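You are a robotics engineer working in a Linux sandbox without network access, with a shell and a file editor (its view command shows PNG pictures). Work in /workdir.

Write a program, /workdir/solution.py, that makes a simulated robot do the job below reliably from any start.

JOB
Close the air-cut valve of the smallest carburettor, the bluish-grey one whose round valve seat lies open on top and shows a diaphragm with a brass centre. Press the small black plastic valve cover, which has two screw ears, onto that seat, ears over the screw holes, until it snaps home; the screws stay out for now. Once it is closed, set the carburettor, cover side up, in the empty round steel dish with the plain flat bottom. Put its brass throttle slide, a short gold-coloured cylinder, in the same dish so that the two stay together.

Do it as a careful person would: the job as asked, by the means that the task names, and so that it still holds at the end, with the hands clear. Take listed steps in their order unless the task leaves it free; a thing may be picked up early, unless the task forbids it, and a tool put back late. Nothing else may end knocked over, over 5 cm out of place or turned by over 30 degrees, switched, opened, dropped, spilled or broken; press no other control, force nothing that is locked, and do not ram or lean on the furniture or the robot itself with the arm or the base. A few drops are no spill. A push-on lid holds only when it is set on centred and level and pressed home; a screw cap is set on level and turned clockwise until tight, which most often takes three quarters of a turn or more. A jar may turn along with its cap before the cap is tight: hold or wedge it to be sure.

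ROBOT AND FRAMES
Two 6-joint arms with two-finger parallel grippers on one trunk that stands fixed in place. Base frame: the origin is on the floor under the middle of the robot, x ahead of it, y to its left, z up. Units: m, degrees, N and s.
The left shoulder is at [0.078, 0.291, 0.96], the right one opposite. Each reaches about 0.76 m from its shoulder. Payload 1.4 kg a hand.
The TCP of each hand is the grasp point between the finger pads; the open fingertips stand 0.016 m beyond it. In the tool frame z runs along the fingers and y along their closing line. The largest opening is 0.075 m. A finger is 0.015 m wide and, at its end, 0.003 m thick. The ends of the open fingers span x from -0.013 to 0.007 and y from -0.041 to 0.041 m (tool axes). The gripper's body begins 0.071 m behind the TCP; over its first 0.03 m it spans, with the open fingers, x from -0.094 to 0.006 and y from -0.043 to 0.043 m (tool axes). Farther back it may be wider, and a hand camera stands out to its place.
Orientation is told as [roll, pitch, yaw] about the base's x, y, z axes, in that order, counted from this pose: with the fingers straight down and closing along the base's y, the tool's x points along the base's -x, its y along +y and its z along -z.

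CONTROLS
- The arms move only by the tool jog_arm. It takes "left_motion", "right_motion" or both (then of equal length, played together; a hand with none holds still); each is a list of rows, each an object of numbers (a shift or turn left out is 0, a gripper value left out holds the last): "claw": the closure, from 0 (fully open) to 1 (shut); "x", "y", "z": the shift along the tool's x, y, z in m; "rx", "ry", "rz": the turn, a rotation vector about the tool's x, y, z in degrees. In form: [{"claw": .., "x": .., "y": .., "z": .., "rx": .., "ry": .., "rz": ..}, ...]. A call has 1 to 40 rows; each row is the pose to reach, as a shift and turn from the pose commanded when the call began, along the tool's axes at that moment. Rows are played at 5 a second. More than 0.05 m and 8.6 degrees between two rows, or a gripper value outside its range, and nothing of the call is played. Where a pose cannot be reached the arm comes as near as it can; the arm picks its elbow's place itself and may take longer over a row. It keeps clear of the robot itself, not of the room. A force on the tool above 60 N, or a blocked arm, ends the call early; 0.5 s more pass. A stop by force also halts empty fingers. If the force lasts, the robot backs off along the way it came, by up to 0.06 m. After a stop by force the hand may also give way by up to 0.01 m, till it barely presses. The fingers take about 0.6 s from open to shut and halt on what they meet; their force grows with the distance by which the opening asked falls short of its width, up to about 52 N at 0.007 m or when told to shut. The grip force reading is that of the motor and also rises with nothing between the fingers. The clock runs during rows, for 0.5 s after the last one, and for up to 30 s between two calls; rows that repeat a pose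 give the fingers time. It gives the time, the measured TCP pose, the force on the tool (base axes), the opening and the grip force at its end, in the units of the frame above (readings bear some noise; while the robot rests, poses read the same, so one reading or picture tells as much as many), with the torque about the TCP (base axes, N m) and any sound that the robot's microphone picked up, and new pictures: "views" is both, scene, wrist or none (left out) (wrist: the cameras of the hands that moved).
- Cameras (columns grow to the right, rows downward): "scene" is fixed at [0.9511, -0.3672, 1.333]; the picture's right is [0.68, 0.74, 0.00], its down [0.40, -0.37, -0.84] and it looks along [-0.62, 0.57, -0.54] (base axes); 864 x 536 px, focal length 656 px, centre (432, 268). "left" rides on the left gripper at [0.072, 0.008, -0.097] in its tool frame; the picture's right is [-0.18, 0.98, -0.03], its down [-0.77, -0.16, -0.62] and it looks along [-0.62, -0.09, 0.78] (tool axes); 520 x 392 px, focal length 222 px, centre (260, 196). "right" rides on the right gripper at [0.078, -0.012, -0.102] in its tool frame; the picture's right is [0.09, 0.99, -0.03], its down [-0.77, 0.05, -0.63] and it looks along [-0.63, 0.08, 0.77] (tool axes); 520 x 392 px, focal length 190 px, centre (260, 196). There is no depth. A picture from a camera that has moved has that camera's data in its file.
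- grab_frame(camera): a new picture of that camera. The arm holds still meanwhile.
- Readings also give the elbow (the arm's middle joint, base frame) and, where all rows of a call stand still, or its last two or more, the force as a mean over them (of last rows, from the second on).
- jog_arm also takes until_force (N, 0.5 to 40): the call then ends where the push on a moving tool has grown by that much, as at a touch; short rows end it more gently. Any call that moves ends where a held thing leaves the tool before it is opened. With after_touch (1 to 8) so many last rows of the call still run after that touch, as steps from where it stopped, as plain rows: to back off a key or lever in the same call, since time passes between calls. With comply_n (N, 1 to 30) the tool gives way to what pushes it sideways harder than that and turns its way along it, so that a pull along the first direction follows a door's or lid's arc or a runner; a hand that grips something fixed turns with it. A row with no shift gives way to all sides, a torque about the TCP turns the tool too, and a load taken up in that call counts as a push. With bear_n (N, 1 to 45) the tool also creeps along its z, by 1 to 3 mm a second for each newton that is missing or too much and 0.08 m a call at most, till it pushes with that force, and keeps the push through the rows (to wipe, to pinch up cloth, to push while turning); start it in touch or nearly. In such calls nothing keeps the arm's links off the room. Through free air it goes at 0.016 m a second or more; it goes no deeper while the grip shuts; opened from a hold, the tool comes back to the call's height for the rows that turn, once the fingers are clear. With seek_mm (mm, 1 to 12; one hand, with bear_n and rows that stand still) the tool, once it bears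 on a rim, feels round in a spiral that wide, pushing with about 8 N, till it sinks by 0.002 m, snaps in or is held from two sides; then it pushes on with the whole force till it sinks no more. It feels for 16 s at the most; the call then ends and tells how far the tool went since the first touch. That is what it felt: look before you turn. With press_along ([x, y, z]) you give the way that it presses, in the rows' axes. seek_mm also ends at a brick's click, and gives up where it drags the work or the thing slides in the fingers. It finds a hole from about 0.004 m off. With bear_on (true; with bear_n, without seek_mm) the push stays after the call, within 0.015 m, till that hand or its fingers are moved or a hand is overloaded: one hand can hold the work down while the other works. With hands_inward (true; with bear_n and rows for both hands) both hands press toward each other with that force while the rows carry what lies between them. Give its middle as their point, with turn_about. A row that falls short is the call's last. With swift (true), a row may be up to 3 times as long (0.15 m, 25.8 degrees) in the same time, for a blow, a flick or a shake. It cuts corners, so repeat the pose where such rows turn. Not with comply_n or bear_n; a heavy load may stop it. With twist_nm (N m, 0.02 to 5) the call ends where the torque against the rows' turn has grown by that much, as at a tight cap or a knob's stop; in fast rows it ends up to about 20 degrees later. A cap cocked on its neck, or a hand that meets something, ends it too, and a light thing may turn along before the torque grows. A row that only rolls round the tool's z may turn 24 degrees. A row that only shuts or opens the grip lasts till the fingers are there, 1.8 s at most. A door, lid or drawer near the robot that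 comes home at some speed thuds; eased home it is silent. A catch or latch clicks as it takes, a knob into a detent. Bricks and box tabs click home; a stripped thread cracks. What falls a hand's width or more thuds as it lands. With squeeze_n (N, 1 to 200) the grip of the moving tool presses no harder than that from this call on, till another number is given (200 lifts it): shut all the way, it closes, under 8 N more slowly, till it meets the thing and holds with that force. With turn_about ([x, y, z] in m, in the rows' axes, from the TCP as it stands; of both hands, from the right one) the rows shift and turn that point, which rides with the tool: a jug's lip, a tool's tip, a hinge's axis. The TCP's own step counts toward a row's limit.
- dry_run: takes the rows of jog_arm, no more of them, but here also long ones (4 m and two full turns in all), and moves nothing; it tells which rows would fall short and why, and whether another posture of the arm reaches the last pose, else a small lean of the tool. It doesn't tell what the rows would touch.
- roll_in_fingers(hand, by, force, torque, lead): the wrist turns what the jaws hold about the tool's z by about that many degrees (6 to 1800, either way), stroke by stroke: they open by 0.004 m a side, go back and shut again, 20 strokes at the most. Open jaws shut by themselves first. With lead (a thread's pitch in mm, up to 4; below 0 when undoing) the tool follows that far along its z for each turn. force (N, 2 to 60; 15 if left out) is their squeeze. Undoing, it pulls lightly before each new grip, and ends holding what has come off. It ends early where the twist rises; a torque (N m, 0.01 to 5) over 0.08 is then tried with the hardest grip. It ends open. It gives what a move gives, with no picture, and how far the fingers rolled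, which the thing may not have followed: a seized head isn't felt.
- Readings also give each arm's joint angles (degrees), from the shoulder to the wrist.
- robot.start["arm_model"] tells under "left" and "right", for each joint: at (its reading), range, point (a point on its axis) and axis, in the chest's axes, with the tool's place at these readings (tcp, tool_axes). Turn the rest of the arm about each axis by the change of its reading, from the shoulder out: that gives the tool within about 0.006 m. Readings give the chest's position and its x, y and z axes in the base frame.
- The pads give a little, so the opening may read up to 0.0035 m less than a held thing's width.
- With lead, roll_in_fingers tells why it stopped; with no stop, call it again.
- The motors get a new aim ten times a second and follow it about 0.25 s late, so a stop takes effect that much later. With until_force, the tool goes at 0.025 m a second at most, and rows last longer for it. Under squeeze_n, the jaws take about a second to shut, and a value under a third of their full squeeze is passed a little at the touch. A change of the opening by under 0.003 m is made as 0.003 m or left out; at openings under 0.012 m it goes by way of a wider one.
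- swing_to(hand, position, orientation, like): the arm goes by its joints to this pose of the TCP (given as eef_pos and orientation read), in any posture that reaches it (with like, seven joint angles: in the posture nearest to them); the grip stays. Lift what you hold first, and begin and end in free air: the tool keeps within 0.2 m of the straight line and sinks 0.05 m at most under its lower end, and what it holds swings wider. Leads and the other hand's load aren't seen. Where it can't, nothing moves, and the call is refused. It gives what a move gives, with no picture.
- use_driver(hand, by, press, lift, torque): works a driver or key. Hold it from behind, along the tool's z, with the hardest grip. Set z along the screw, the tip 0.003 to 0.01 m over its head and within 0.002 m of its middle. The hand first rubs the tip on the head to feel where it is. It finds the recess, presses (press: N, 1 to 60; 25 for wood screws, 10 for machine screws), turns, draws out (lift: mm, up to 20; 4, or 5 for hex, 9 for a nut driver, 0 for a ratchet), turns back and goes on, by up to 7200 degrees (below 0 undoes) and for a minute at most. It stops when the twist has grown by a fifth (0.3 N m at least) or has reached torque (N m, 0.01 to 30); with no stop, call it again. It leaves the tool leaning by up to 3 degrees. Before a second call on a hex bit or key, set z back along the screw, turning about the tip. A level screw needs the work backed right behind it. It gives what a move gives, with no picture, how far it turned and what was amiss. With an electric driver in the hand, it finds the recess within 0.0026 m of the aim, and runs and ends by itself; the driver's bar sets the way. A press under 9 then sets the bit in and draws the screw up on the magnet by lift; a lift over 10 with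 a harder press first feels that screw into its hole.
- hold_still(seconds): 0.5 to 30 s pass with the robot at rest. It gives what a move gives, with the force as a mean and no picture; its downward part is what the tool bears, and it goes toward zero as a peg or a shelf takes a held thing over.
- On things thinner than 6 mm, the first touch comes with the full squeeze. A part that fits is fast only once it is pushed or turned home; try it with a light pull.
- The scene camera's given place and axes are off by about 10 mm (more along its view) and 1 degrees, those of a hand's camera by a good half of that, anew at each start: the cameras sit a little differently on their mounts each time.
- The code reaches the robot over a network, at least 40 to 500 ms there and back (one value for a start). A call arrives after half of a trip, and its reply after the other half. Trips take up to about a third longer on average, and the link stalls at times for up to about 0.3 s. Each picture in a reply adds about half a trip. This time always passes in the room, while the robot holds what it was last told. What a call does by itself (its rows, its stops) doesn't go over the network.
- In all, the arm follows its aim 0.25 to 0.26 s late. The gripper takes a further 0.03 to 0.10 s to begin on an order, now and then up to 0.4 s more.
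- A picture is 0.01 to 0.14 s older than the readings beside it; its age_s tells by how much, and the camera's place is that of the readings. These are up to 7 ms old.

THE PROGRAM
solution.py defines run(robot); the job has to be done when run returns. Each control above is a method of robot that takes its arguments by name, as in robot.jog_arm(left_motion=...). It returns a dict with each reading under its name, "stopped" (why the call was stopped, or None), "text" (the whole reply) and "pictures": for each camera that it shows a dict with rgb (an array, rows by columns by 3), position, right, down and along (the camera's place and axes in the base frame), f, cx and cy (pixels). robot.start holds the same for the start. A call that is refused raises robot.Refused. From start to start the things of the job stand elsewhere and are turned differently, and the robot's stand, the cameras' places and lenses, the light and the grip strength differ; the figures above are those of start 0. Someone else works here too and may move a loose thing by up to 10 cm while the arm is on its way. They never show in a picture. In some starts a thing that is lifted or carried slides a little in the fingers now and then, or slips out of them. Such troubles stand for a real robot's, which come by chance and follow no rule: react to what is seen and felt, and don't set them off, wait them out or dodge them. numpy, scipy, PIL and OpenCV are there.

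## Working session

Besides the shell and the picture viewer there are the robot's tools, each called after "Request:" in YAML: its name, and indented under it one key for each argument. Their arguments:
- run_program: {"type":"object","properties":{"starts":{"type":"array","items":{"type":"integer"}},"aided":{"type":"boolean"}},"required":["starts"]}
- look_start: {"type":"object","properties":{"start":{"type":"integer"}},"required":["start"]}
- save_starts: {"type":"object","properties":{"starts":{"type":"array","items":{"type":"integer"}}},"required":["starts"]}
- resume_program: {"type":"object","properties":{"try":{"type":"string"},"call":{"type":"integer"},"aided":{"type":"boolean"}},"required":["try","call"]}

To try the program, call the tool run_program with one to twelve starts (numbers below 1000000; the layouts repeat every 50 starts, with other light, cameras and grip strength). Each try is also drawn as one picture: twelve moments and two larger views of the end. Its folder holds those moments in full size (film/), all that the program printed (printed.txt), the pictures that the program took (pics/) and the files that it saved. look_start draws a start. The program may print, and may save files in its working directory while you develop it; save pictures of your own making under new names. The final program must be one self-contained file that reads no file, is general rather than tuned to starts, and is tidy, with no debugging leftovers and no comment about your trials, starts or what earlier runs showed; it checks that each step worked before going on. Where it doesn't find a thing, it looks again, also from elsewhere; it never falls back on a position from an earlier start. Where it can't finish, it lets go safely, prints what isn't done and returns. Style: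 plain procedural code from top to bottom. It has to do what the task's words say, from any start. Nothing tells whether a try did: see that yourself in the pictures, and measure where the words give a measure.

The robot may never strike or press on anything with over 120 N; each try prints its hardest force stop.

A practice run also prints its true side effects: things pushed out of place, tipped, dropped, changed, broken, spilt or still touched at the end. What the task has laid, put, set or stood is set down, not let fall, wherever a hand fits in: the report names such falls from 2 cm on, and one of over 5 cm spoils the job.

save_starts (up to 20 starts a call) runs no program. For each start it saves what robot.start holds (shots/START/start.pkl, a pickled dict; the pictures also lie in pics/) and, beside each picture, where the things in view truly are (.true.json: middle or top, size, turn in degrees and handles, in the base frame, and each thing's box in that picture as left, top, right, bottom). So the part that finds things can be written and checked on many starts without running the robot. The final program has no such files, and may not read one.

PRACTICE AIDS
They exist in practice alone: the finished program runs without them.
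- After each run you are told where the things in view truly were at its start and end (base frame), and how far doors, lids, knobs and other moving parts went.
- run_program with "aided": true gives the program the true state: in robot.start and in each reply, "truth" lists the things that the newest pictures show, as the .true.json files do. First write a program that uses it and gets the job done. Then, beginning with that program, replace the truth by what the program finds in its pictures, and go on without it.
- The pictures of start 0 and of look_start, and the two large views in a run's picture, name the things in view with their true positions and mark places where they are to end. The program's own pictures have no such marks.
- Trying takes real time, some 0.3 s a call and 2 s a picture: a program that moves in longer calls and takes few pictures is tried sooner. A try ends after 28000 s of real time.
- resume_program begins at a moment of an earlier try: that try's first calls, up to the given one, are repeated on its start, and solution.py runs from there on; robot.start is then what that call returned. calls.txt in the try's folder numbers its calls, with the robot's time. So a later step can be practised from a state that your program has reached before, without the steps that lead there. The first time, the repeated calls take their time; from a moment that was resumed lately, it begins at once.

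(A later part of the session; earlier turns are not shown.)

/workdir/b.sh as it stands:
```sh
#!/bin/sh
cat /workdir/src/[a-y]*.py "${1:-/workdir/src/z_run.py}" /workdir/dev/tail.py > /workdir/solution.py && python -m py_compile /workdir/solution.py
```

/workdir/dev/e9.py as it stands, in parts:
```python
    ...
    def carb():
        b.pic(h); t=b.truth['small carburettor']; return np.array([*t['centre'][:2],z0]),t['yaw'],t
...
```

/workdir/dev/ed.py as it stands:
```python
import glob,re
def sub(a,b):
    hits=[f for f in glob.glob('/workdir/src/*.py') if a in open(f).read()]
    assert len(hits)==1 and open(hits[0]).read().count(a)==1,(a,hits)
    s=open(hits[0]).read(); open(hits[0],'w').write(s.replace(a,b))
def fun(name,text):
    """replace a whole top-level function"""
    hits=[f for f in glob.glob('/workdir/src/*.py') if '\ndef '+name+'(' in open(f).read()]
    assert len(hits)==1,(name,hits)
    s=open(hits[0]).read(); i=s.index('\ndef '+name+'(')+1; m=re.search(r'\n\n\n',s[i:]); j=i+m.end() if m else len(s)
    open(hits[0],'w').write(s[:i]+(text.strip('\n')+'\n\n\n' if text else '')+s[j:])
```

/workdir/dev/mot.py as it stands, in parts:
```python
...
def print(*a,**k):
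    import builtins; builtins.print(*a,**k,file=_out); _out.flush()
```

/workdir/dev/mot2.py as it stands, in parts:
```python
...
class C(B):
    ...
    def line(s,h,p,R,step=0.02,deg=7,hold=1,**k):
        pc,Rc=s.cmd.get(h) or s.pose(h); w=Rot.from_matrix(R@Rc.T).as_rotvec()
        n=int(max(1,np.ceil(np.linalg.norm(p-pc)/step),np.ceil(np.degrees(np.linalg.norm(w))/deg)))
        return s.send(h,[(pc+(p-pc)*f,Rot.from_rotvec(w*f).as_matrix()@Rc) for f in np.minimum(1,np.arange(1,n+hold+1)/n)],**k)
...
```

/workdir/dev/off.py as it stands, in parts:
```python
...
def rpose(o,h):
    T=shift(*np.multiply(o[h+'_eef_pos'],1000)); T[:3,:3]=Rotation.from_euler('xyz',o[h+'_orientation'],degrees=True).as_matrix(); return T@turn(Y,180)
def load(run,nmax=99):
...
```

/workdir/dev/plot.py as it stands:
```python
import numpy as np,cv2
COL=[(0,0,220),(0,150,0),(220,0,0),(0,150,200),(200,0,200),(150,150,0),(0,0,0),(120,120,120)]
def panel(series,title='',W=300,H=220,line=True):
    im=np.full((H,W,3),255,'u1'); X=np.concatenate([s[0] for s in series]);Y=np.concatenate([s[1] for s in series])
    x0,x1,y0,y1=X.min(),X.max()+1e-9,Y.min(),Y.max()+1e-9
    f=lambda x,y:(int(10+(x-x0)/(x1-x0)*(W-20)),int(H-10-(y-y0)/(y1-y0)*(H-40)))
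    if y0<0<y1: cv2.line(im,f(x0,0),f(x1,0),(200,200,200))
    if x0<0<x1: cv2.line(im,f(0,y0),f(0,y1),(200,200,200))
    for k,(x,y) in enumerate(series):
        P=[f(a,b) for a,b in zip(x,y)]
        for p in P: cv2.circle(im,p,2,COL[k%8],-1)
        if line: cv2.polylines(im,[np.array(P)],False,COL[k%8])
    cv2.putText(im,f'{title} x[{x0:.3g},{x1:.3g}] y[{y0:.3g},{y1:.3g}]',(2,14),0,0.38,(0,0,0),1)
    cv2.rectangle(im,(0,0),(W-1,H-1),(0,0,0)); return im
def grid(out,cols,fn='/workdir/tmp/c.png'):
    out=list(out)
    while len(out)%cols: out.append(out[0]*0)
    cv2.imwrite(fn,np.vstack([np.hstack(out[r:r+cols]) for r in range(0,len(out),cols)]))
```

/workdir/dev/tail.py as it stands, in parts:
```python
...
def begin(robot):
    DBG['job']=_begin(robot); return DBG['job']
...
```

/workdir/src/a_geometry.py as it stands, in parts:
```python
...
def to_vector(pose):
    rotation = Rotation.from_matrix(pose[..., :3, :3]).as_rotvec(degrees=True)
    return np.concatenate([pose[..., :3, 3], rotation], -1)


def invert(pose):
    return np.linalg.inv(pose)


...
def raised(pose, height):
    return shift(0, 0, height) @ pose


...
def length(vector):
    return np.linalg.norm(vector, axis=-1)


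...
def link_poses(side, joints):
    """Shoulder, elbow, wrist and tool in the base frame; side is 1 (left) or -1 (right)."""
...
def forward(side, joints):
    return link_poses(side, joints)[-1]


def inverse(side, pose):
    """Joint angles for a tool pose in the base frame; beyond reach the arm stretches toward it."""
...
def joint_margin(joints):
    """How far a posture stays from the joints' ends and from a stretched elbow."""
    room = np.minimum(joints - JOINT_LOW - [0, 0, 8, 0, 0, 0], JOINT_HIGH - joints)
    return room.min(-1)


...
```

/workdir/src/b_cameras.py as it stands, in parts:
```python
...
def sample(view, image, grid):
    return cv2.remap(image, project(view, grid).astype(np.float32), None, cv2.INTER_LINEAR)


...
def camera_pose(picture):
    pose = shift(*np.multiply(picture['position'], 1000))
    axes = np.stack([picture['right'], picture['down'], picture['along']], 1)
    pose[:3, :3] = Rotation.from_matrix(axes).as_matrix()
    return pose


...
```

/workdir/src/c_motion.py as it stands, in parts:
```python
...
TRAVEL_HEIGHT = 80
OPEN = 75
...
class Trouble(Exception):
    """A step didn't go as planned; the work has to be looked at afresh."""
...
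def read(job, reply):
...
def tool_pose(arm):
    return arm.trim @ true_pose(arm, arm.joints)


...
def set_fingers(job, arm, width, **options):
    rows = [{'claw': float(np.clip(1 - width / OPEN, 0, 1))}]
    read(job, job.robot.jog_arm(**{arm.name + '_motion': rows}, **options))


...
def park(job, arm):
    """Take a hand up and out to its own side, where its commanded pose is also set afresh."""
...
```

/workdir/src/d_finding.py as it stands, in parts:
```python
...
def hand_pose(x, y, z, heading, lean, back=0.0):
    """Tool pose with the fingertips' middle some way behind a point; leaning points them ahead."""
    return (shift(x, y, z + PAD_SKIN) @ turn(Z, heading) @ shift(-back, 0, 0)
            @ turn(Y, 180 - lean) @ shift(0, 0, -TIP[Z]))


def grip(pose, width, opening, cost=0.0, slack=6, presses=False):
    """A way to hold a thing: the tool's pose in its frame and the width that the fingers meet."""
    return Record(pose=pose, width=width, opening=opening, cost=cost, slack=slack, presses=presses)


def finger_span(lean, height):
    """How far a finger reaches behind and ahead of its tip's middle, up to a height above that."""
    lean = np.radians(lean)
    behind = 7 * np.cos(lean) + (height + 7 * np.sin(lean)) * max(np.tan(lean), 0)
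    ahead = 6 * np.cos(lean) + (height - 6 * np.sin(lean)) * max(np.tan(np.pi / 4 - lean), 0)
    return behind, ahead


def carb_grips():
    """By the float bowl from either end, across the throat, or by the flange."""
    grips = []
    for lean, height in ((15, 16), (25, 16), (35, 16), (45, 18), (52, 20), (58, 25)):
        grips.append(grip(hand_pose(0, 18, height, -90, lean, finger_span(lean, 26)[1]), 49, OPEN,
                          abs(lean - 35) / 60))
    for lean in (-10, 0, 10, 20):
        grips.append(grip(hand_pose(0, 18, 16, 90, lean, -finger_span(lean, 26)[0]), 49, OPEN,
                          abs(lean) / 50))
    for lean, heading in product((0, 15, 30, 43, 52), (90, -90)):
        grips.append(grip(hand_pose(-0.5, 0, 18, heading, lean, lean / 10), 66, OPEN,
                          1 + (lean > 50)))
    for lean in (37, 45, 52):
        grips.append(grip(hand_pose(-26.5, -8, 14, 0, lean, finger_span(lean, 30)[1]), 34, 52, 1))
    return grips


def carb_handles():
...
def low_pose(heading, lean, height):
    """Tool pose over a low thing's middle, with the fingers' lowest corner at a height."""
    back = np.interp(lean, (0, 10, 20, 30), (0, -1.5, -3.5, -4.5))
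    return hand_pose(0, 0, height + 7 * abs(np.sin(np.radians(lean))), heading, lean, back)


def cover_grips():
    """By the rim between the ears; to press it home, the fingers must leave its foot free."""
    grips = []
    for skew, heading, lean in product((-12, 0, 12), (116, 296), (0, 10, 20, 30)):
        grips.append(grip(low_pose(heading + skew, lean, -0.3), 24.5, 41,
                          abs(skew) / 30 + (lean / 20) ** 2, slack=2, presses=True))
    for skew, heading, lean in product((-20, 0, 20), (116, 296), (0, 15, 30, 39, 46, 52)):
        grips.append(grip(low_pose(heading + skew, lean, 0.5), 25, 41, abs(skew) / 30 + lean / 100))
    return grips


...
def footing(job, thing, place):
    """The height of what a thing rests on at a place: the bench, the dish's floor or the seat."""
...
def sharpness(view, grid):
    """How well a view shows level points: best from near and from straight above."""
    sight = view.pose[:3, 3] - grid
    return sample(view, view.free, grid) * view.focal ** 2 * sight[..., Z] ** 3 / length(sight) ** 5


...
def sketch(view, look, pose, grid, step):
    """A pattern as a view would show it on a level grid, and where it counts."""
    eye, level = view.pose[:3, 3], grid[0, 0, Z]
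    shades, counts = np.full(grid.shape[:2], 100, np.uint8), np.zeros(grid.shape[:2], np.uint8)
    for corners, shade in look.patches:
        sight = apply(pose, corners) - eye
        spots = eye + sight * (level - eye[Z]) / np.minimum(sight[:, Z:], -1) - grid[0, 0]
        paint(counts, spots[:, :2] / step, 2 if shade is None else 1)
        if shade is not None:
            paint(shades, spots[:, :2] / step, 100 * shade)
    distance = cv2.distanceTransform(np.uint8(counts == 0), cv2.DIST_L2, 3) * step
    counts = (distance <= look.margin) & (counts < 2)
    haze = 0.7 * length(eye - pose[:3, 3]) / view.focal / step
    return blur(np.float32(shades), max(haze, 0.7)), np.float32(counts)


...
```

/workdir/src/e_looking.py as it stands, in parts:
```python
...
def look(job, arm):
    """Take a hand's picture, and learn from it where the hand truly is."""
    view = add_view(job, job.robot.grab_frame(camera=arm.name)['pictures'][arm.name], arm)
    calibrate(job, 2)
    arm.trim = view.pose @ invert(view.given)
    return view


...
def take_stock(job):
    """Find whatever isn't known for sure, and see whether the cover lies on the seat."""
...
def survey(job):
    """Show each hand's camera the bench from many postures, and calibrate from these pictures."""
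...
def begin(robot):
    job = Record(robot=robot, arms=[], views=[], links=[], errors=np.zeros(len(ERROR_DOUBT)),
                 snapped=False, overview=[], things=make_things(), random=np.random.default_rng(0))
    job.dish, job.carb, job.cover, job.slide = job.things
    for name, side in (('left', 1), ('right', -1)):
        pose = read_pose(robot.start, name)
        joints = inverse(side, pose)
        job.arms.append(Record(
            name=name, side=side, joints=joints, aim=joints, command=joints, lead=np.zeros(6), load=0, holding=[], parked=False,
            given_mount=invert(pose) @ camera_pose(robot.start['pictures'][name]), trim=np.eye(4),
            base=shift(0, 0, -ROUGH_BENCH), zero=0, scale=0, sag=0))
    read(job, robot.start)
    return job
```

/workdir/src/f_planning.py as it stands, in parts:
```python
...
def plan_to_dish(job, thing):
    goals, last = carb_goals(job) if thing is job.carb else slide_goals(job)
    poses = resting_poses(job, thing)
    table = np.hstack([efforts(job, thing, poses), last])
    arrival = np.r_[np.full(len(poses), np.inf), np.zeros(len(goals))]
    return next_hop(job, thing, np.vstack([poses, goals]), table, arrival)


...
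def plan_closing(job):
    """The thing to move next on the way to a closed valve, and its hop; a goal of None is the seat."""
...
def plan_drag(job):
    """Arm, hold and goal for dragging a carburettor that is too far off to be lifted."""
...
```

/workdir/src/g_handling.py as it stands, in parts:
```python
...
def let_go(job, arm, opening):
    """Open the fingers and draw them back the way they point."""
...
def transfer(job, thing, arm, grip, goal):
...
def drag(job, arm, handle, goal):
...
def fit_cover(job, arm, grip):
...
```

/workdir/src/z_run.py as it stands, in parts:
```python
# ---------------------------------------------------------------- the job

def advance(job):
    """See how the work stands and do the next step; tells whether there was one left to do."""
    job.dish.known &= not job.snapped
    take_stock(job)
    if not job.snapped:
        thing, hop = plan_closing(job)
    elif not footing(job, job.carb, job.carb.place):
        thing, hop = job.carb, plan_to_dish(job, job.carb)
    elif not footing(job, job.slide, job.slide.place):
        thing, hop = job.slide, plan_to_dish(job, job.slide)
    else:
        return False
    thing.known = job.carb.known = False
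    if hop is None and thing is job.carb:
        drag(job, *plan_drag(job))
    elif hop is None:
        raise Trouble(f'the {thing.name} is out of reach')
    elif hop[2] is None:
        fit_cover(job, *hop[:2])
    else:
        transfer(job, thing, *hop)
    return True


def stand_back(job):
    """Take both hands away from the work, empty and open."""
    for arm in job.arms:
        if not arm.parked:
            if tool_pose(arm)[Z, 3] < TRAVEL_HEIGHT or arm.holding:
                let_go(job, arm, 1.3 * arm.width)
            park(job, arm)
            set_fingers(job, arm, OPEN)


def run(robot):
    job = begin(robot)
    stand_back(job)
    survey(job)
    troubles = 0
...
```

```bash
cd /workdir && python - <<'E'
import sys; sys.path.insert(0,'dev')
from ed import *
sub('''    distance = cv2.distanceTransform(np.uint8(counts == 0), cv2.DIST_L2, 3) * step
    counts = (distance <= look.margin) & (counts < 2)''','''    distance = cv2.distanceTransform(np.uint8(counts == 0), cv2.DIST_L2, 3)
    counts = (distance <= look.margin / step) & (counts < 2)''')
sub('''    return sample(view, view.free, grid) * view.focal ** 2 * sight[..., Z] ** 3 / length(sight) ** 5''','''    steepness = np.maximum(sight[..., Z], 0) / length(sight)
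    return sample(view, view.free, grid) * (view.focal / length(sight)) ** 2 * steepness ** 3''')
sub("low_pose(heading + skew, lean, -0.3), 24.5","low_pose(heading + skew, lean, 0.4), 24.5")
sub('''"""By the rim between the ears; to press it home, the fingers must leave its foot free."""''','''"""By the rim between the ears; only a fairly upright hand can press it home."""''')
fun('carb_grips','''
def carb_grips():
    """Behind the flange, which holds best, by the float bowl, or across the throat."""
    grips = []
    for lean in (37, 45, 52):
        grips.append(grip(hand_pose(-26.5, -8, 14, 0, lean, finger_span(lean, 30)[1]), 34, 52))
    for lean, height in ((15, 16), (25, 16), (35, 16), (45, 18), (52, 20), (58, 25)):
        pose = hand_pose(0, 18, height, -90, lean, finger_span(lean, 26)[1])
        grips.append(grip(pose, 49, OPEN, 0.6 + abs(lean - 35) / 60))
    for lean in (0, 10, 20):
        pose = hand_pose(0, 18, 16, 90, lean, -finger_span(lean, 26)[0])
        grips.append(grip(pose, 49, OPEN, 1))
    for lean, heading in product((0, 15, 30, 43, 52), (90, -90)):
        pose = hand_pose(-0.5, 0, 18, heading, lean, lean / 10)
        grips.append(grip(pose, 66, OPEN, 1 + (lean > 50)))
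    return grips
''')
open('src/z_run.py','w').write('''# ---------------------------------------------------------------- the job

STAGES = ['closing the valve', 'setting the carburettor in the dish', 'adding the throttle slide']
MOST_STEPS, MOST_SETBACKS = 36, 9


def advance(job):
    """See how the work stands and make the next move, if one is left."""
    if not job.surveyed:
        stand_back(job)
        survey(job)
    job.dish.known &= not job.snapped
    take_stock(job)
    if not job.snapped:
        job.stage, (thing, hop) = 0, plan_closing(job)
    elif not footing(job, job.carb, job.carb.place):
        job.stage, thing, hop = 1, job.carb, plan_to_dish(job, job.carb)
    elif not footing(job, job.slide, job.slide.place):
        job.stage, thing, hop = 2, job.slide, plan_to_dish(job, job.slide)
    else:
        job.stage = len(STAGES)
        return
    thing.known = job.carb.known = False
    if hop is None and thing is job.carb:
        drag(job, *plan_drag(job))
    elif hop is None:
        raise Trouble(f'the {thing.name} is out of reach')
    elif hop[2] is None:
        fit_cover(job, *hop[:2])
    else:
        transfer(job, thing, *hop)


def stand_back(job):
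    """Take both hands away from the work, empty and open."""
    for arm in job.arms:
        if not arm.parked:
            if arm.holding or tool_pose(arm)[Z, 3] < TRAVEL_HEIGHT:
                let_go(job, arm, 1.3 * arm.width)
            park(job, arm)
            set_fingers(job, arm, OPEN)


def attempt(job, step):
    """Tells whether a step went well; after a setback, everything has to be looked at again."""
    try:
        step(job)
    except (Trouble, job.robot.Refused) as trouble:
        print(f'Setback: {trouble}')
        job.setbacks += 1
        for thing in job.things:
            thing.known = False
        return False
    return True


def run(robot):
    job = begin(robot)
    for _ in range(MOST_STEPS):
        if not attempt(job, advance):
            attempt(job, stand_back)
        if job.stage == len(STAGES) or job.setbacks > MOST_SETBACKS:
            break
    if not attempt(job, stand_back):
        attempt(job, stand_back)
    left = STAGES[job.stage:]
    print('Not done: ' + ', '.join(left) if left else 'Done')
''')
sub("snapped=False, overview=[],","snapped=False, surveyed=False, stage=0, setbacks=0, overview=[],")
E
./b.sh
```

```text
(no output)
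```

Request:
run_program:
  starts: [29,12,9,34,37,39,27,28,14,6]
  aided: true

```text
start 29: the simulator could not run this start; take another

start 12: the program ran to its end; ended at 1205 s after 398 calls; force stops 0; side effects: none; picture: runs/024_start12/film.png
truly, at the start (base frame, m): small carburettor middle [0.529, 0.442, 0.81], turned -21.0 degrees; steel parts dish middle [0.384, 0.659, 0.808], turned 34.0 degrees; brass throttle slide middle [0.228, 0.573, 0.795], turned -166.0 degrees; valve diaphragm middle [0.532, 0.407, 0.831]; black valve cover middle [0.608, 0.39, 0.791], turned -44.0 degrees
truly, at the end (base frame, m): small carburettor middle [0.322, 0.622, 0.824], turned 60.0 degrees; steel parts dish middle [0.317, 0.607, 0.808], turned 35.0 degrees; brass throttle slide middle [0.294, 0.572, 0.809], turned 150.0 degrees; black valve cover middle [0.357, 0.62, 0.852], turned 59.0 degrees; valve diaphragm middle [0.357, 0.621, 0.845]; wire brush middle [0.159, 0.859, 0.807], turned -76.0 degrees
Done

start 9: the simulator could not run this start; take another

start 34: the program did not end by itself; ended at 400 s after 132 calls; force stops 0; side effects: none; picture: runs/024_start34/film.png
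truly, at the start (base frame, m): small carburettor middle [0.631, -0.097, 0.806], turned -15.0 degrees; steel parts dish middle [0.666, 0.102, 0.803], turned 101.0 degrees; brass throttle slide middle [0.53, 0.005, 0.791], turned -75.0 degrees; valve diaphragm middle [0.638, -0.132, 0.827]; black valve cover middle [0.634, -0.239, 0.787], turned -98.0 degrees
truly, at the end (base frame, m): small carburettor middle [0.506, -0.212, 0.806], turned -34.0 degrees; steel parts dish middle [0.666, 0.102, 0.803], turned 101.0 degrees; brass throttle slide middle [0.53, 0.005, 0.791], turned -75.0 degrees; valve diaphragm middle [0.503, -0.247, 0.827]

start 37: the program did not end by itself; ended at 4604 s after 1083 calls; force stops 1, the hardest at 60 N; side effects: work carb on the floor; diaphragm on the floor; picture: runs/024_start37/film.png
truly, at the start (base frame, m): small carburettor middle [0.713, 0.096, 0.806], turned -9.0 degrees; steel parts dish middle [0.534, 0.335, 0.803], turned 26.0 degrees; brass throttle slide middle [0.502, 0.163, 0.791], turned 2.0 degrees; black valve cover middle [0.649, -0.051, 0.787], turned -84.0 degrees
truly, at the end (base frame, m): steel parts dish middle [0.485, 0.318, 0.803], turned 26.0 degrees; brass throttle slide middle [0.502, 0.163, 0.791], turned 2.0 degrees; wire brush middle [0.652, 0.534, 0.802], turned -67.0 degrees; small cleaning brush middle [0.772, 0.567, 0.791], turned -96.0 degrees; small float bowl middle [0.904, 0.572, 0.794], turned 4.0 degrees; large float bowl middle [0.979, 0.67, 0.794], turned -54.0 degrees
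truly, parts that move: dark starter shaft turns from 0 (shut) to 360 (open) degrees: -0 at the start, -0 to -0 on the way, -0 at the end; shaft of the bright starter in the tray turns from 0 (shut) to 360 (open) degrees: -0 at the start, -0 to -0 on the way, -0 at the end; parts scale tare button slides from 0 (shut) to 2 (open) mm: -0 at the start, -0 to -0 on the way, -0 at the end
Setback: the fingers missed the valve cover
Setback: the fingers missed the valve cover
Setback: the fingers missed the valve cover
Setback: the carburettor is not to be found
Setback: the carburettor is not to be found
Setback: the carburettor is not to be found

start 39: the simulator could not run this start; take another

start 27: the simulator could not run this start; take another

start 28: the simulator could not run this start; take another

start 14: the program ran to its end; ended at 1591 s after 469 calls; force stops 0; side effects: none; picture: runs/024_start14/film.png
truly, at the start (base frame, m): small carburettor middle [0.515, 0.02, 0.802], turned 151.0 degrees; steel parts dish middle [0.402, 0.228, 0.799], turned 5.0 degrees; brass throttle slide middle [0.254, -0.026, 0.787], turned 14.0 degrees; black valve cover middle [0.458, -0.171, 0.783], turned -98.0 degrees; valve diaphragm middle [0.517, 0.056, 0.823]; wire brush middle [0.562, 0.449, 0.798], turned -92.0 degrees
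truly, at the end (base frame, m): small carburettor middle [0.417, 0.229, 0.816], turned 1.0 degrees; steel parts dish middle [0.402, 0.228, 0.799], turned 5.0 degrees; brass throttle slide middle [0.359, 0.242, 0.801], turned -105.0 degrees; black valve cover middle [0.434, 0.198, 0.843], turned 3.0 degrees; valve diaphragm middle [0.435, 0.198, 0.837]; wire brush middle [0.562, 0.449, 0.798], turned -92.0 degrees
truly, parts that move: parts scale tare button slides from 0 (shut) to 2 (open) mm: -0 at the start, -0 to -0 on the way, -0 at the end; throttle drum turns from 0 (shut) to 75 (open) degrees: -0 at the start, -0 to -0 on the way, -0 at the end; choke lever turns from 0 (shut) to 50 (open) degrees: 0 at the start, 0 to 0 on the way, 0 at the end
Done

start 6: the program did not end by itself; ended at 1354 s after 406 calls; force stops 0; side effects: none; picture: runs/024_start6/film.png
truly, at the start (base frame, m): small carburettor middle [0.436, 0.029, 0.794], turned 14.0 degrees; steel parts dish middle [0.419, 0.306, 0.791], turned -114.0 degrees; brass throttle slide middle [0.35, 0.171, 0.779], turned -39.0 degrees; valve diaphragm middle [0.459, 0.002, 0.815]; wire brush middle [0.558, 0.435, 0.79], turned -89.0 degrees; black valve cover middle [0.434, -0.123, 0.775], turned -102.0 degrees; long paper towel middle [0.641, -0.455, 0.772], its own corners [[0.55, -0.375, 0.771], [0.533, -0.473, 0.771], [0.733, -0.492, 0.773], [0.667, -0.393, 0.773]], 100% lying open
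truly, at the end (base frame, m): small carburettor middle [0.397, -0.017, 0.794], turned 17.0 degrees; steel parts dish middle [0.419, 0.306, 0.791], turned -114.0 degrees; brass throttle slide middle [0.35, 0.171, 0.779], turned -39.0 degrees; wire brush middle [0.558, 0.435, 0.79], turned -89.0 degrees
truly, parts that move: choke lever turns from 0 (shut) to 50 (open) degrees: 0 at the start, 0 to 0 on the way, 0 at the end
Setback: a pose was out of reach
Setback: a pose was out of reach
```

```bash
cd /workdir; free -m; cat /sys/fs/cgroup/memory.max /sys/fs/cgroup/memory.events 2>/dev/null; df -h /workdir /tmp | tail -2; du -sh runs; ls runs/024_*/ -d; for s in 34 37 6; do ls -la runs/024_start$s | awk '{print $5,$9}' | tr '\n' ' '; echo; tail -3 runs/024_start$s/printed.txt; tail -2 runs/024_start$s/calls.txt; done; cut -c1-130 runs/024_start37/out.txt | head -70
```

```text
               total        used        free      shared  buff/cache   available
Mem:            3984         296        3769          13          84        3687
Swap:              0           0           0
/dev/vda        252G  8.8G   73G  11% /
/dev/vda        252G  8.8G   73G  11% /
4.9G	runs
runs/024_start12/
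runs/024_start14/
runs/024_start27/
runs/024_start28/
runs/024_start29/
runs/024_start34/
runs/024_start37/
runs/024_start39/
runs/024_start6/
runs/024_start9/
  4096 . 4096 .. 2644 calls.txt 4096 film 1483961 film.png 491 out.txt 4096 pics 0 printed.txt 68840 solution.py 
131 398.9 s jog_arm
132 399.4 s grab_frame
  4096 . 4096 .. 23695 calls.txt 4096 film 1550368 film.png 32125 out.txt 36864 pics 264 printed.txt 68840 solution.py 
Setback: the carburettor is not to be found
Setback: the carburettor is not to be found
Setback: the carburettor is not to be found
1082 4604.0 s jog_arm
1083 4604.4 s grab_frame
  4096 . 4096 .. 8540 calls.txt 4096 film 1584656 film.png 1881 out.txt 12288 pics 66 printed.txt 68840 solution.py 
Setback: a pose was out of reach
Setback: a pose was out of reach
405 1353.2 s jog_arm
406 1354.3 s swing_to
58 overview
88 inspect dish 0.61 (472 314 0) moved 2.4
92 inspect ettor 0.76 (700 90 -8) moved 0.1
97 inspect cover 0.91 (633 -56 -84) moved 0.2
101 inspect slide 0.74 (488 159 -178) moved 3.6
101 PICK ettor left w34 h0 l52
105  confirm ettor 0.31 (4.8 6.5 -16.7) 0.75 (0.1 0.0 -0.0) D 0.05/124 0.59/2 jump (0.7 -0.4 0.8) n283
111  held (-0.6 -0.0 0.4 -0.1 -0.3 0.1) w33.8 bend52
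118  set_down (504.0 -112.0 -22.3) z0 from z23 load3.8 w33.8
124  let_go w33.8 (-2.0 -0.1 -0.5 0.3 0.4 -0.2)
184 inspect ettor 0.71 (502 -112 -22) moved 1.9
184 PICK cover right w25 h136 l46
188  confirm cover 0.85 (0.2 -0.6 -0.5) 0.87 (0.3 -0.1 0.4) D 0.23/1 0.61/2 jump (-4.4 -2.6 1.4) n222
196  let_go w0.0 
199 !! TROUBLE pick the fingers missed the valve cover
255 inspect dish 0.64 (473 316 0) moved 2.0
259 inspect ettor 0.73 (502 -111 -21) moved 1.0
265 inspect cover 0.71 (658 -28 -74) moved 38.4
271 inspect slide 0.74 (488 159 -179) moved 0.2
271 PICK cover right w25 h136 l52
277  confirm cover 0.86 (2.6 4.7 -13.1) 0.87 (0.7 3.7 -12.7) D 0.18/3 0.61/2 jump (-3.3 -2.3 0.0) n190
282  let_go w8.4 
285 !! TROUBLE pick the fingers missed the valve cover
285  let_go w41.5 
345 inspect dish 0.64 (473 316 0) moved 0.1
349 inspect ettor 0.72 (502 -112 -21) moved 0.5
353 inspect cover 0.91 (663 -15 -82) moved 13.4
357 inspect slide 0.74 (489 158 -178) moved 0.7
357 PICK cover right w25 h136 l52
363  confirm cover 0.86 (1.8 0.8 -0.6) 0.87 (0.5 0.0 0.6) D 0.19/26 0.61/2 jump (0.1 1.0 0.4) n308
368    >> jog_arm stopped in row 1 (right hand): the force on the tool passed its limit at 60 N (the readings are from after the s
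368  let_go w0.0 
369    >> jog_arm None ['stops so far: 1, the hardest at 60 N']
370    >> jog_arm None ['stops so far: 1, the hardest at 60 N']
371    >> jog_arm None ['stops so far: 1, the hardest at 60 N']
371 !! TROUBLE pick the fingers missed the valve cover
372    >> jog_arm None ['stops so far: 1, the hardest at 60 N']
373    >> swing_to None ['stops so far: 1, the hardest at 60 N']
374    >> jog_arm None ['stops so far: 1, the hardest at 60 N']
376    >> jog_arm None ['stops so far: 1, the hardest at 60 N']
378    >> jog_arm None ['stops so far: 1, the hardest at 60 N']
380    >> jog_arm None ['stops so far: 1, the hardest at 60 N']
382    >> jog_arm None ['stops so far: 1, the hardest at 60 N']
383    >> jog_arm None ['stops so far: 1, the hardest at 60 N']
384    >> jog_arm None ['stops so far: 1, the hardest at 60 N']
386    >> jog_arm None ['stops so far: 1, the hardest at 60 N']
388    >> jog_arm None ['stops so far: 1, the hardest at 60 N']
390    >> jog_arm None ['stops so far: 1, the hardest at 60 N']
392    >> jog_arm None ['stops so far: 1, the hardest at 60 N']
393    >> jog_arm None ['stops so far: 1, the hardest at 60 N']
395    >> jog_arm None ['stops so far: 1, the hardest at 60 N']
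397    >> jog_arm None ['stops so far: 1, the hardest at 60 N']
399    >> jog_arm None ['stops so far: 1, the hardest at 60 N']
400    >> swing_to None ['stops so far: 1, the hardest at 60 N']
401    >> jog_arm None ['stops so far: 1, the hardest at 60 N']
403    >> jog_arm None ['stops so far: 1, the hardest at 60 N']
405    >> jog_arm None ['stops so far: 1, the hardest at 60 N']
407    >> jog_arm None ['stops so far: 1, the hardest at 60 N']
408    >> jog_arm None ['stops so far: 1, the hardest at 60 N']
410    >> jog_arm None ['stops so far: 1, the hardest at 60 N']
412    >> jog_arm None ['stops so far: 1, the hardest at 60 N']
414    >> jog_arm None ['stops so far: 1, the hardest at 60 N']
416    >> jog_arm None ['stops so far: 1, the hardest at 60 N']
417    >> jog_arm None ['stops so far: 1, the hardest at 60 N']
419    >> jog_arm None ['stops so far: 1, the hardest at 60 N']
421    >> jog_arm None ['stops so far: 1, the hardest at 60 N']
423    >> jog_arm None ['stops so far: 1, the hardest at 60 N']
424    >> swing_to None ['stops so far: 1, the hardest at 60 N']
425    >> jog_arm None ['stops so far: 1, the hardest at 60 N']
427    >> jog_arm None ['stops so far: 1, the hardest at 60 N']
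```

```bash
cd /workdir && grep -v "stops so far" runs/024_start37/out.txt | sed -n '31,45p' | cut -c1-200; cut -c1-260 runs/024_start6/out.txt; sed -n 366,376p runs/024_start37/calls.txt | cut -c1-200
```

```text
368  let_go w0.0 
371 !! TROUBLE pick the fingers missed the valve cover
429 inspect dish 0.63 (474 314 0) moved 2.3
435 inspect ettor 0.72 (502 -112 -21) moved 0.0
439 inspect cover 0.31 (649 -1 -101) moved 20.2
439 overview
470 inspect cover 0.92 (720 58 -85) moved 0.3
474 inspect slide 0.72 (489 158 -179) moved 0.4
474 DRAG to (451.5 -136.2 -2.0)
474 PICK ettor left w34 h0 l58
478  confirm ettor 0.33 (9.0 9.0 -20.0) 0.69 (-0.1 0.3 1.0) D 0.07/171 0.59/0 jump (0.2 0.4 1.7) n15
488  held (-1.1 0.1 -0.5 0.1 0.2 0.1) w33.8 bend80
491  let_go w33.8 
550 inspect ettor 0.66 (453 -132 -1) moved 0.4
550 DRAG to (407.5 -167.5 -3.2)
56 overview
90 inspect dish 0.68 (419 304 0) moved 0.2
94 inspect ettor 0.69 (436 26 14) moved 0.8
98 inspect cover 0.92 (430 -125 -102) moved 0.7
103 inspect slide 0.75 (350 167 140) moved 0.9
103 PICK ettor left w34 h0 l37
107  confirm ettor 0.62 (0.4 0.4 -1.8) 0.71 (0.2 -0.2 -0.2) D 0.47/2 0.72/0 jump (-0.3 0.0 1.0) n382
113  held (-0.4 0.1 -0.5 0.2 0.0 -0.0) w33.6 bend89
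118  set_down (400.0 -20.0 18.1) z0 from z21 load3.2 w33.6
123  let_go w33.6 (-3.8 1.7 -0.4 -0.2 0.4 0.2)
182 inspect ettor 0.65 (396 -19 17) moved 3.6
182 PICK cover right w24 h116 l0
186  confirm cover 0.91 (-0.1 -0.5 0.3) 0.71 (-0.3 -0.2 0.2) D 0.12/91 0.59/0 jump (0.4 0.8 0.4) n268
194  held (0.1 -0.3 0.1 -0.0 0.1 -0.0) w24.4 bend56
199  in hand 0.66 (-0.1 -1.0 -0.0 0.0 0.0 -0.2) w24.4
202  confirm ettor 0.58 (0.6 -0.3 -0.1) 0.43 (0.9 -0.9 0.1) D 0.63/0 0.65/0 jump (0.2 0.2 0.6) n420
211    >> jog_arm None ['heard: snap']
211   press 1.5 (-0.6 -0.4 0.7 -0.1 0.1 -0.0) bend60 True
212   press 4 (-0.6 -0.4 0.7 -0.1 0.1 -0.1) bend60 True
213  let_go w24.1 
274 inspect dish 0.68 (419 304 0) moved 0.3
278 inspect ettor* 0.70 (396 -19 17) moved 0.3
278 PICK ettor left w34 h0 l45
282  confirm ettor 0.59 (0.1 0.1 0.6) 0.74 (-0.5 0.1 1.0) D 0.38/4 0.72/0 jump (-0.7 0.8 0.2) n420
284    >> jog_arm None ["left hand out of reach, approached as far as the arm can: row 4 (row 4: the arm would meet the robot's body; short by 0.004 m and 0.0 degrees)"]
284 !! TROUBLE move a pose was out of reach
284  let_go w51.6 
343 inspect dish 0.63 (419 303 0) moved 0.6
347 inspect ettor* 0.74 (396 -19 17) moved 0.0
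351 inspect slide 0.76 (350 168 142) moved 0.4
351 PICK ettor left w34 h0 l52
353    >> jog_arm None ["left hand out of reach, approached as far as the arm can: row 13 (row 13: the arm would meet the robot's body; short by 0.01 m and 1.0 degrees)"]
353 !! TROUBLE pick a pose was out of reach
366 1288.5 s jog_arm
367 1290.6 s jog_arm
368 1291.8 s jog_arm
369 1293.0 s jog_arm
370 1295.8 s jog_arm
371 1298.9 s jog_arm
372 1305.5 s jog_arm
373 1306.5 s swing_to
374 1307.7 s jog_arm
375 1308.0 s grab_frame
376 1314.4 s jog_arm
```

View /workdir/runs/024_start37/film.png

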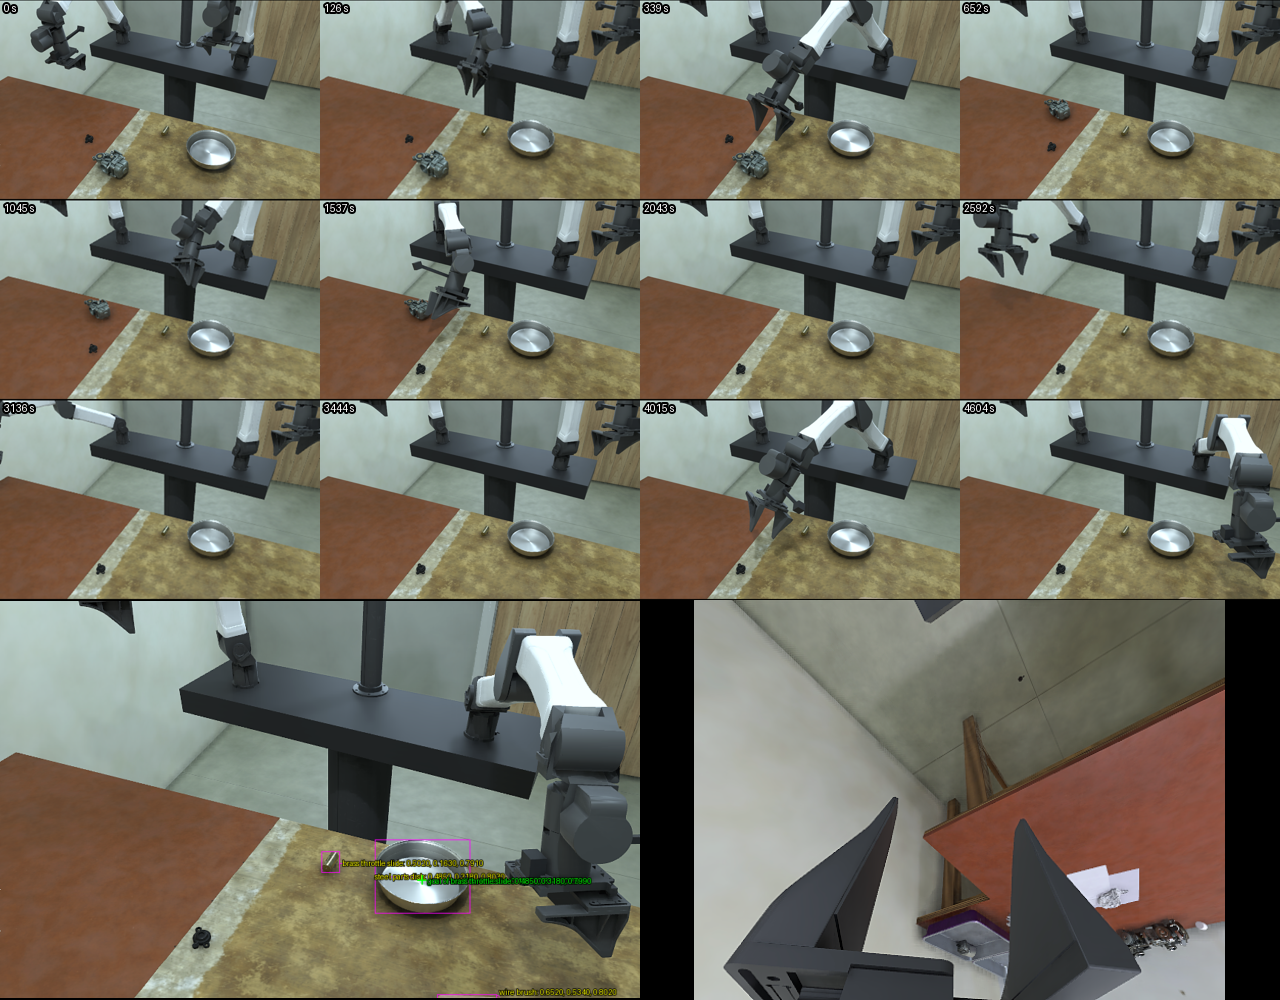

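```bash
cd /workdir && rm -rf runs/024_start{29,9,39,27,28} && cat > tmp/z_probe.py <<'E'
def run(robot):
    job=begin(robot); stand_back(job); out=[]
    for arm in job.arms:
        n=0
        while n<130:
            r=job.random.uniform
            pose=raised(hand_pose(r(200,460),r(-350,750)*arm.side,r(0,130),r(-90,90),r(0,60)),780)
            j=inverse(arm.side,pose); L=link_poses(arm.side,j)
            if joint_margin(j)<3 or L[2][0,3]>260: continue
            v=to_vector(invert(forward(arm.side,arm.command))@forward(arm.side,np.linspace(arm.command,j,4)[1:])); v[:,:3]/=1000
            o=robot.dry_run(**{arm.name+'_motion':[dict(zip(('x','y','z','rx','ry','rz'),s)) for s in v.tolist()]})
            out.append((arm.side,j,o['text'])); n+=1
    pickle.dump(out,open('probe.pkl','wb'))
E
cat src/z_run.py tmp/z_probe.py > tmp/z2.py; ./b.sh tmp/z2.py; python - <<'E'
exec(open('/workdir/dev/off.py').read())
M=[]
for s in range(40):
    st=pickle.load(open(f'/workdir/shots/{s}/start.pkl','rb')); M.append([(invert(rpose(st,h))@camera_pose(st['pictures'][h]))[:3,3] for h in ('left','right')])
M=np.array(M); print(M[37],M.min(0),M.max(0))
E
```

```text
[[  80.24    9.36 -102.45]
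 [  82.65  -11.67  -98.48]] [[  72.71   -0.3  -104.39]
 [  75.56  -14.58 -103.87]] [[ 87.99  13.42 -96.44]
 [ 88.83  -1.92 -95.14]]
```

Request:
run_program:
  starts: [18]
  aided: true

```text
start 18: the program ran to its end; ended at 98 s after 266 calls; force stops 0; side effects: none; picture: runs/025_start18/film.png
truly, at the start (base frame, m): small carburettor middle [0.704, 0.027, 0.808], turned 100.0 degrees; steel parts dish middle [0.614, 0.162, 0.805], turned -179.0 degrees; brass throttle slide middle [0.615, 0.06, 0.793], turned 165.0 degrees
truly, at the end (base frame, m): small carburettor middle [0.704, 0.027, 0.808], turned 100.0 degrees; steel parts dish middle [0.614, 0.162, 0.805], turned -179.0 degrees; brass throttle slide middle [0.615, 0.06, 0.793], turned 165.0 degrees
```

```bash
cd /workdir && cat > tmp/q12.py <<'E'
exec(open('/workdir/dev/off.py').read())
import re,collections
O=pickle.load(open('runs/025_start18/probe.pkl','rb'))
print(collections.Counter(re.sub(r'[-\d.]+','#',t)[:160] for s,j,t in O).most_common(6))
im=np.full((460,1300,3),255,'u1')
for s,j,t in O:
    L=link_poses(s,j); w=L[2][:3,3]; bad='row 3' in t; c=(0,0,255) if bad and 'body' in t else (255,0,0) if bad else (0,160,0)
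    cv2.circle(im,(int(w[1]*s+400),int(300-w[0])),3 if w[2]<1000 else 6,c,-1 if w[2]<1000 else 1)
for y in range(-400,900,100): cv2.line(im,(y+400,0),(y+400,460),(200,200,200)); cv2.putText(im,str(y),(y+402,450),0,.4,0)
for x in range(-100,301,50): cv2.line(im,(0,300-x),(1300,300-x),(200,200,200)); cv2.putText(im,str(x),(2,298-x),0,.4,0)
cv2.imwrite('tmp/c.png',im)
for s,j,t in O:
    if 'row 3' in t and 'body' in t: print((link_poses(s,j)[2][:3,3]*[1,s,1]).round(),re.findall(r'short by (\S+)',t)[-1:],end=' ')
E
python tmp/q12.py
```

```text
[('every row is in reach', 227), ("left hand would fall short: row # (row #: the arm would meet the robot's body; short by # m and # degrees; no clear posture reaches the last pose from here; it ", 15), ("right hand would fall short: row # (row #: the arm would meet the robot's body; short by # m and # degrees; no clear posture reaches the last pose from here; it", 13), ("left hand would fall short: row # (row #: the arm would meet the robot's body; short by # m and # degrees; no clear posture reaches the last pose from here)", 4), ("right hand would fall short: row # (row #: the arm would meet the robot's body; short by # m and # degrees; no clear posture reaches the last pose from here)", 1)]
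[ 194.   47. 1054.] ['0.015'] [  88.    7. 1048.] ['0.049'] [ 205.  311. 1067.] ['0.02'] [ 211.  113. 1033.] ['0.028'] [ 153.  -49. 1025.] ['0.066'] [ 177.  338. 1080.] ['0.077'] [ 232. -194. 1045.] ['0.016'] [ 129.  -64. 1025.] ['0.081'] [ 187.  372. 1023.] ['0.054'] [ 116.  -73. 1059.] ['0.004'] [ 133.  178. 1037.] ['0.028'] [ 219. -114. 1053.] ['0.011'] [ 219.  333. 1041.] ['0.022'] [ 186.  183. 1039.] ['0.015'] [ 150.  280. 1036.] ['0.108'] [ 144.  208. 1033.] ['0.024'] [ 173. -114. 1007.] ['0.045'] [ 159.  338. 1032.] ['0.016'] [ 110.   16. 1041.] ['0.034'] [ 163.   28. 1045.] ['0.02'] [ 145.  308. 1137.] ['0.053'] [ 153.  338. 1138.] ['0.038'] [ 153.  313. 1043.] ['0.021'] [ 178.  -26. 1031.] ['0.039'] [ 118.  351. 1053.] ['0.022'] [ 171.  220. 1052.] ['0.003'] [ 188.  211. 1032.] ['0.028'] [ 111.  199. 1036.] ['0.038'] [ 170.  276. 1049.] ['0.013'] [ 135. -156.  993.] ['0.097'] [ 142.  331. 1041.] ['0.028'] [ 230. -165. 1017.] ['0.009'] [ 111.  245. 1063.] ['0.026'] 
```

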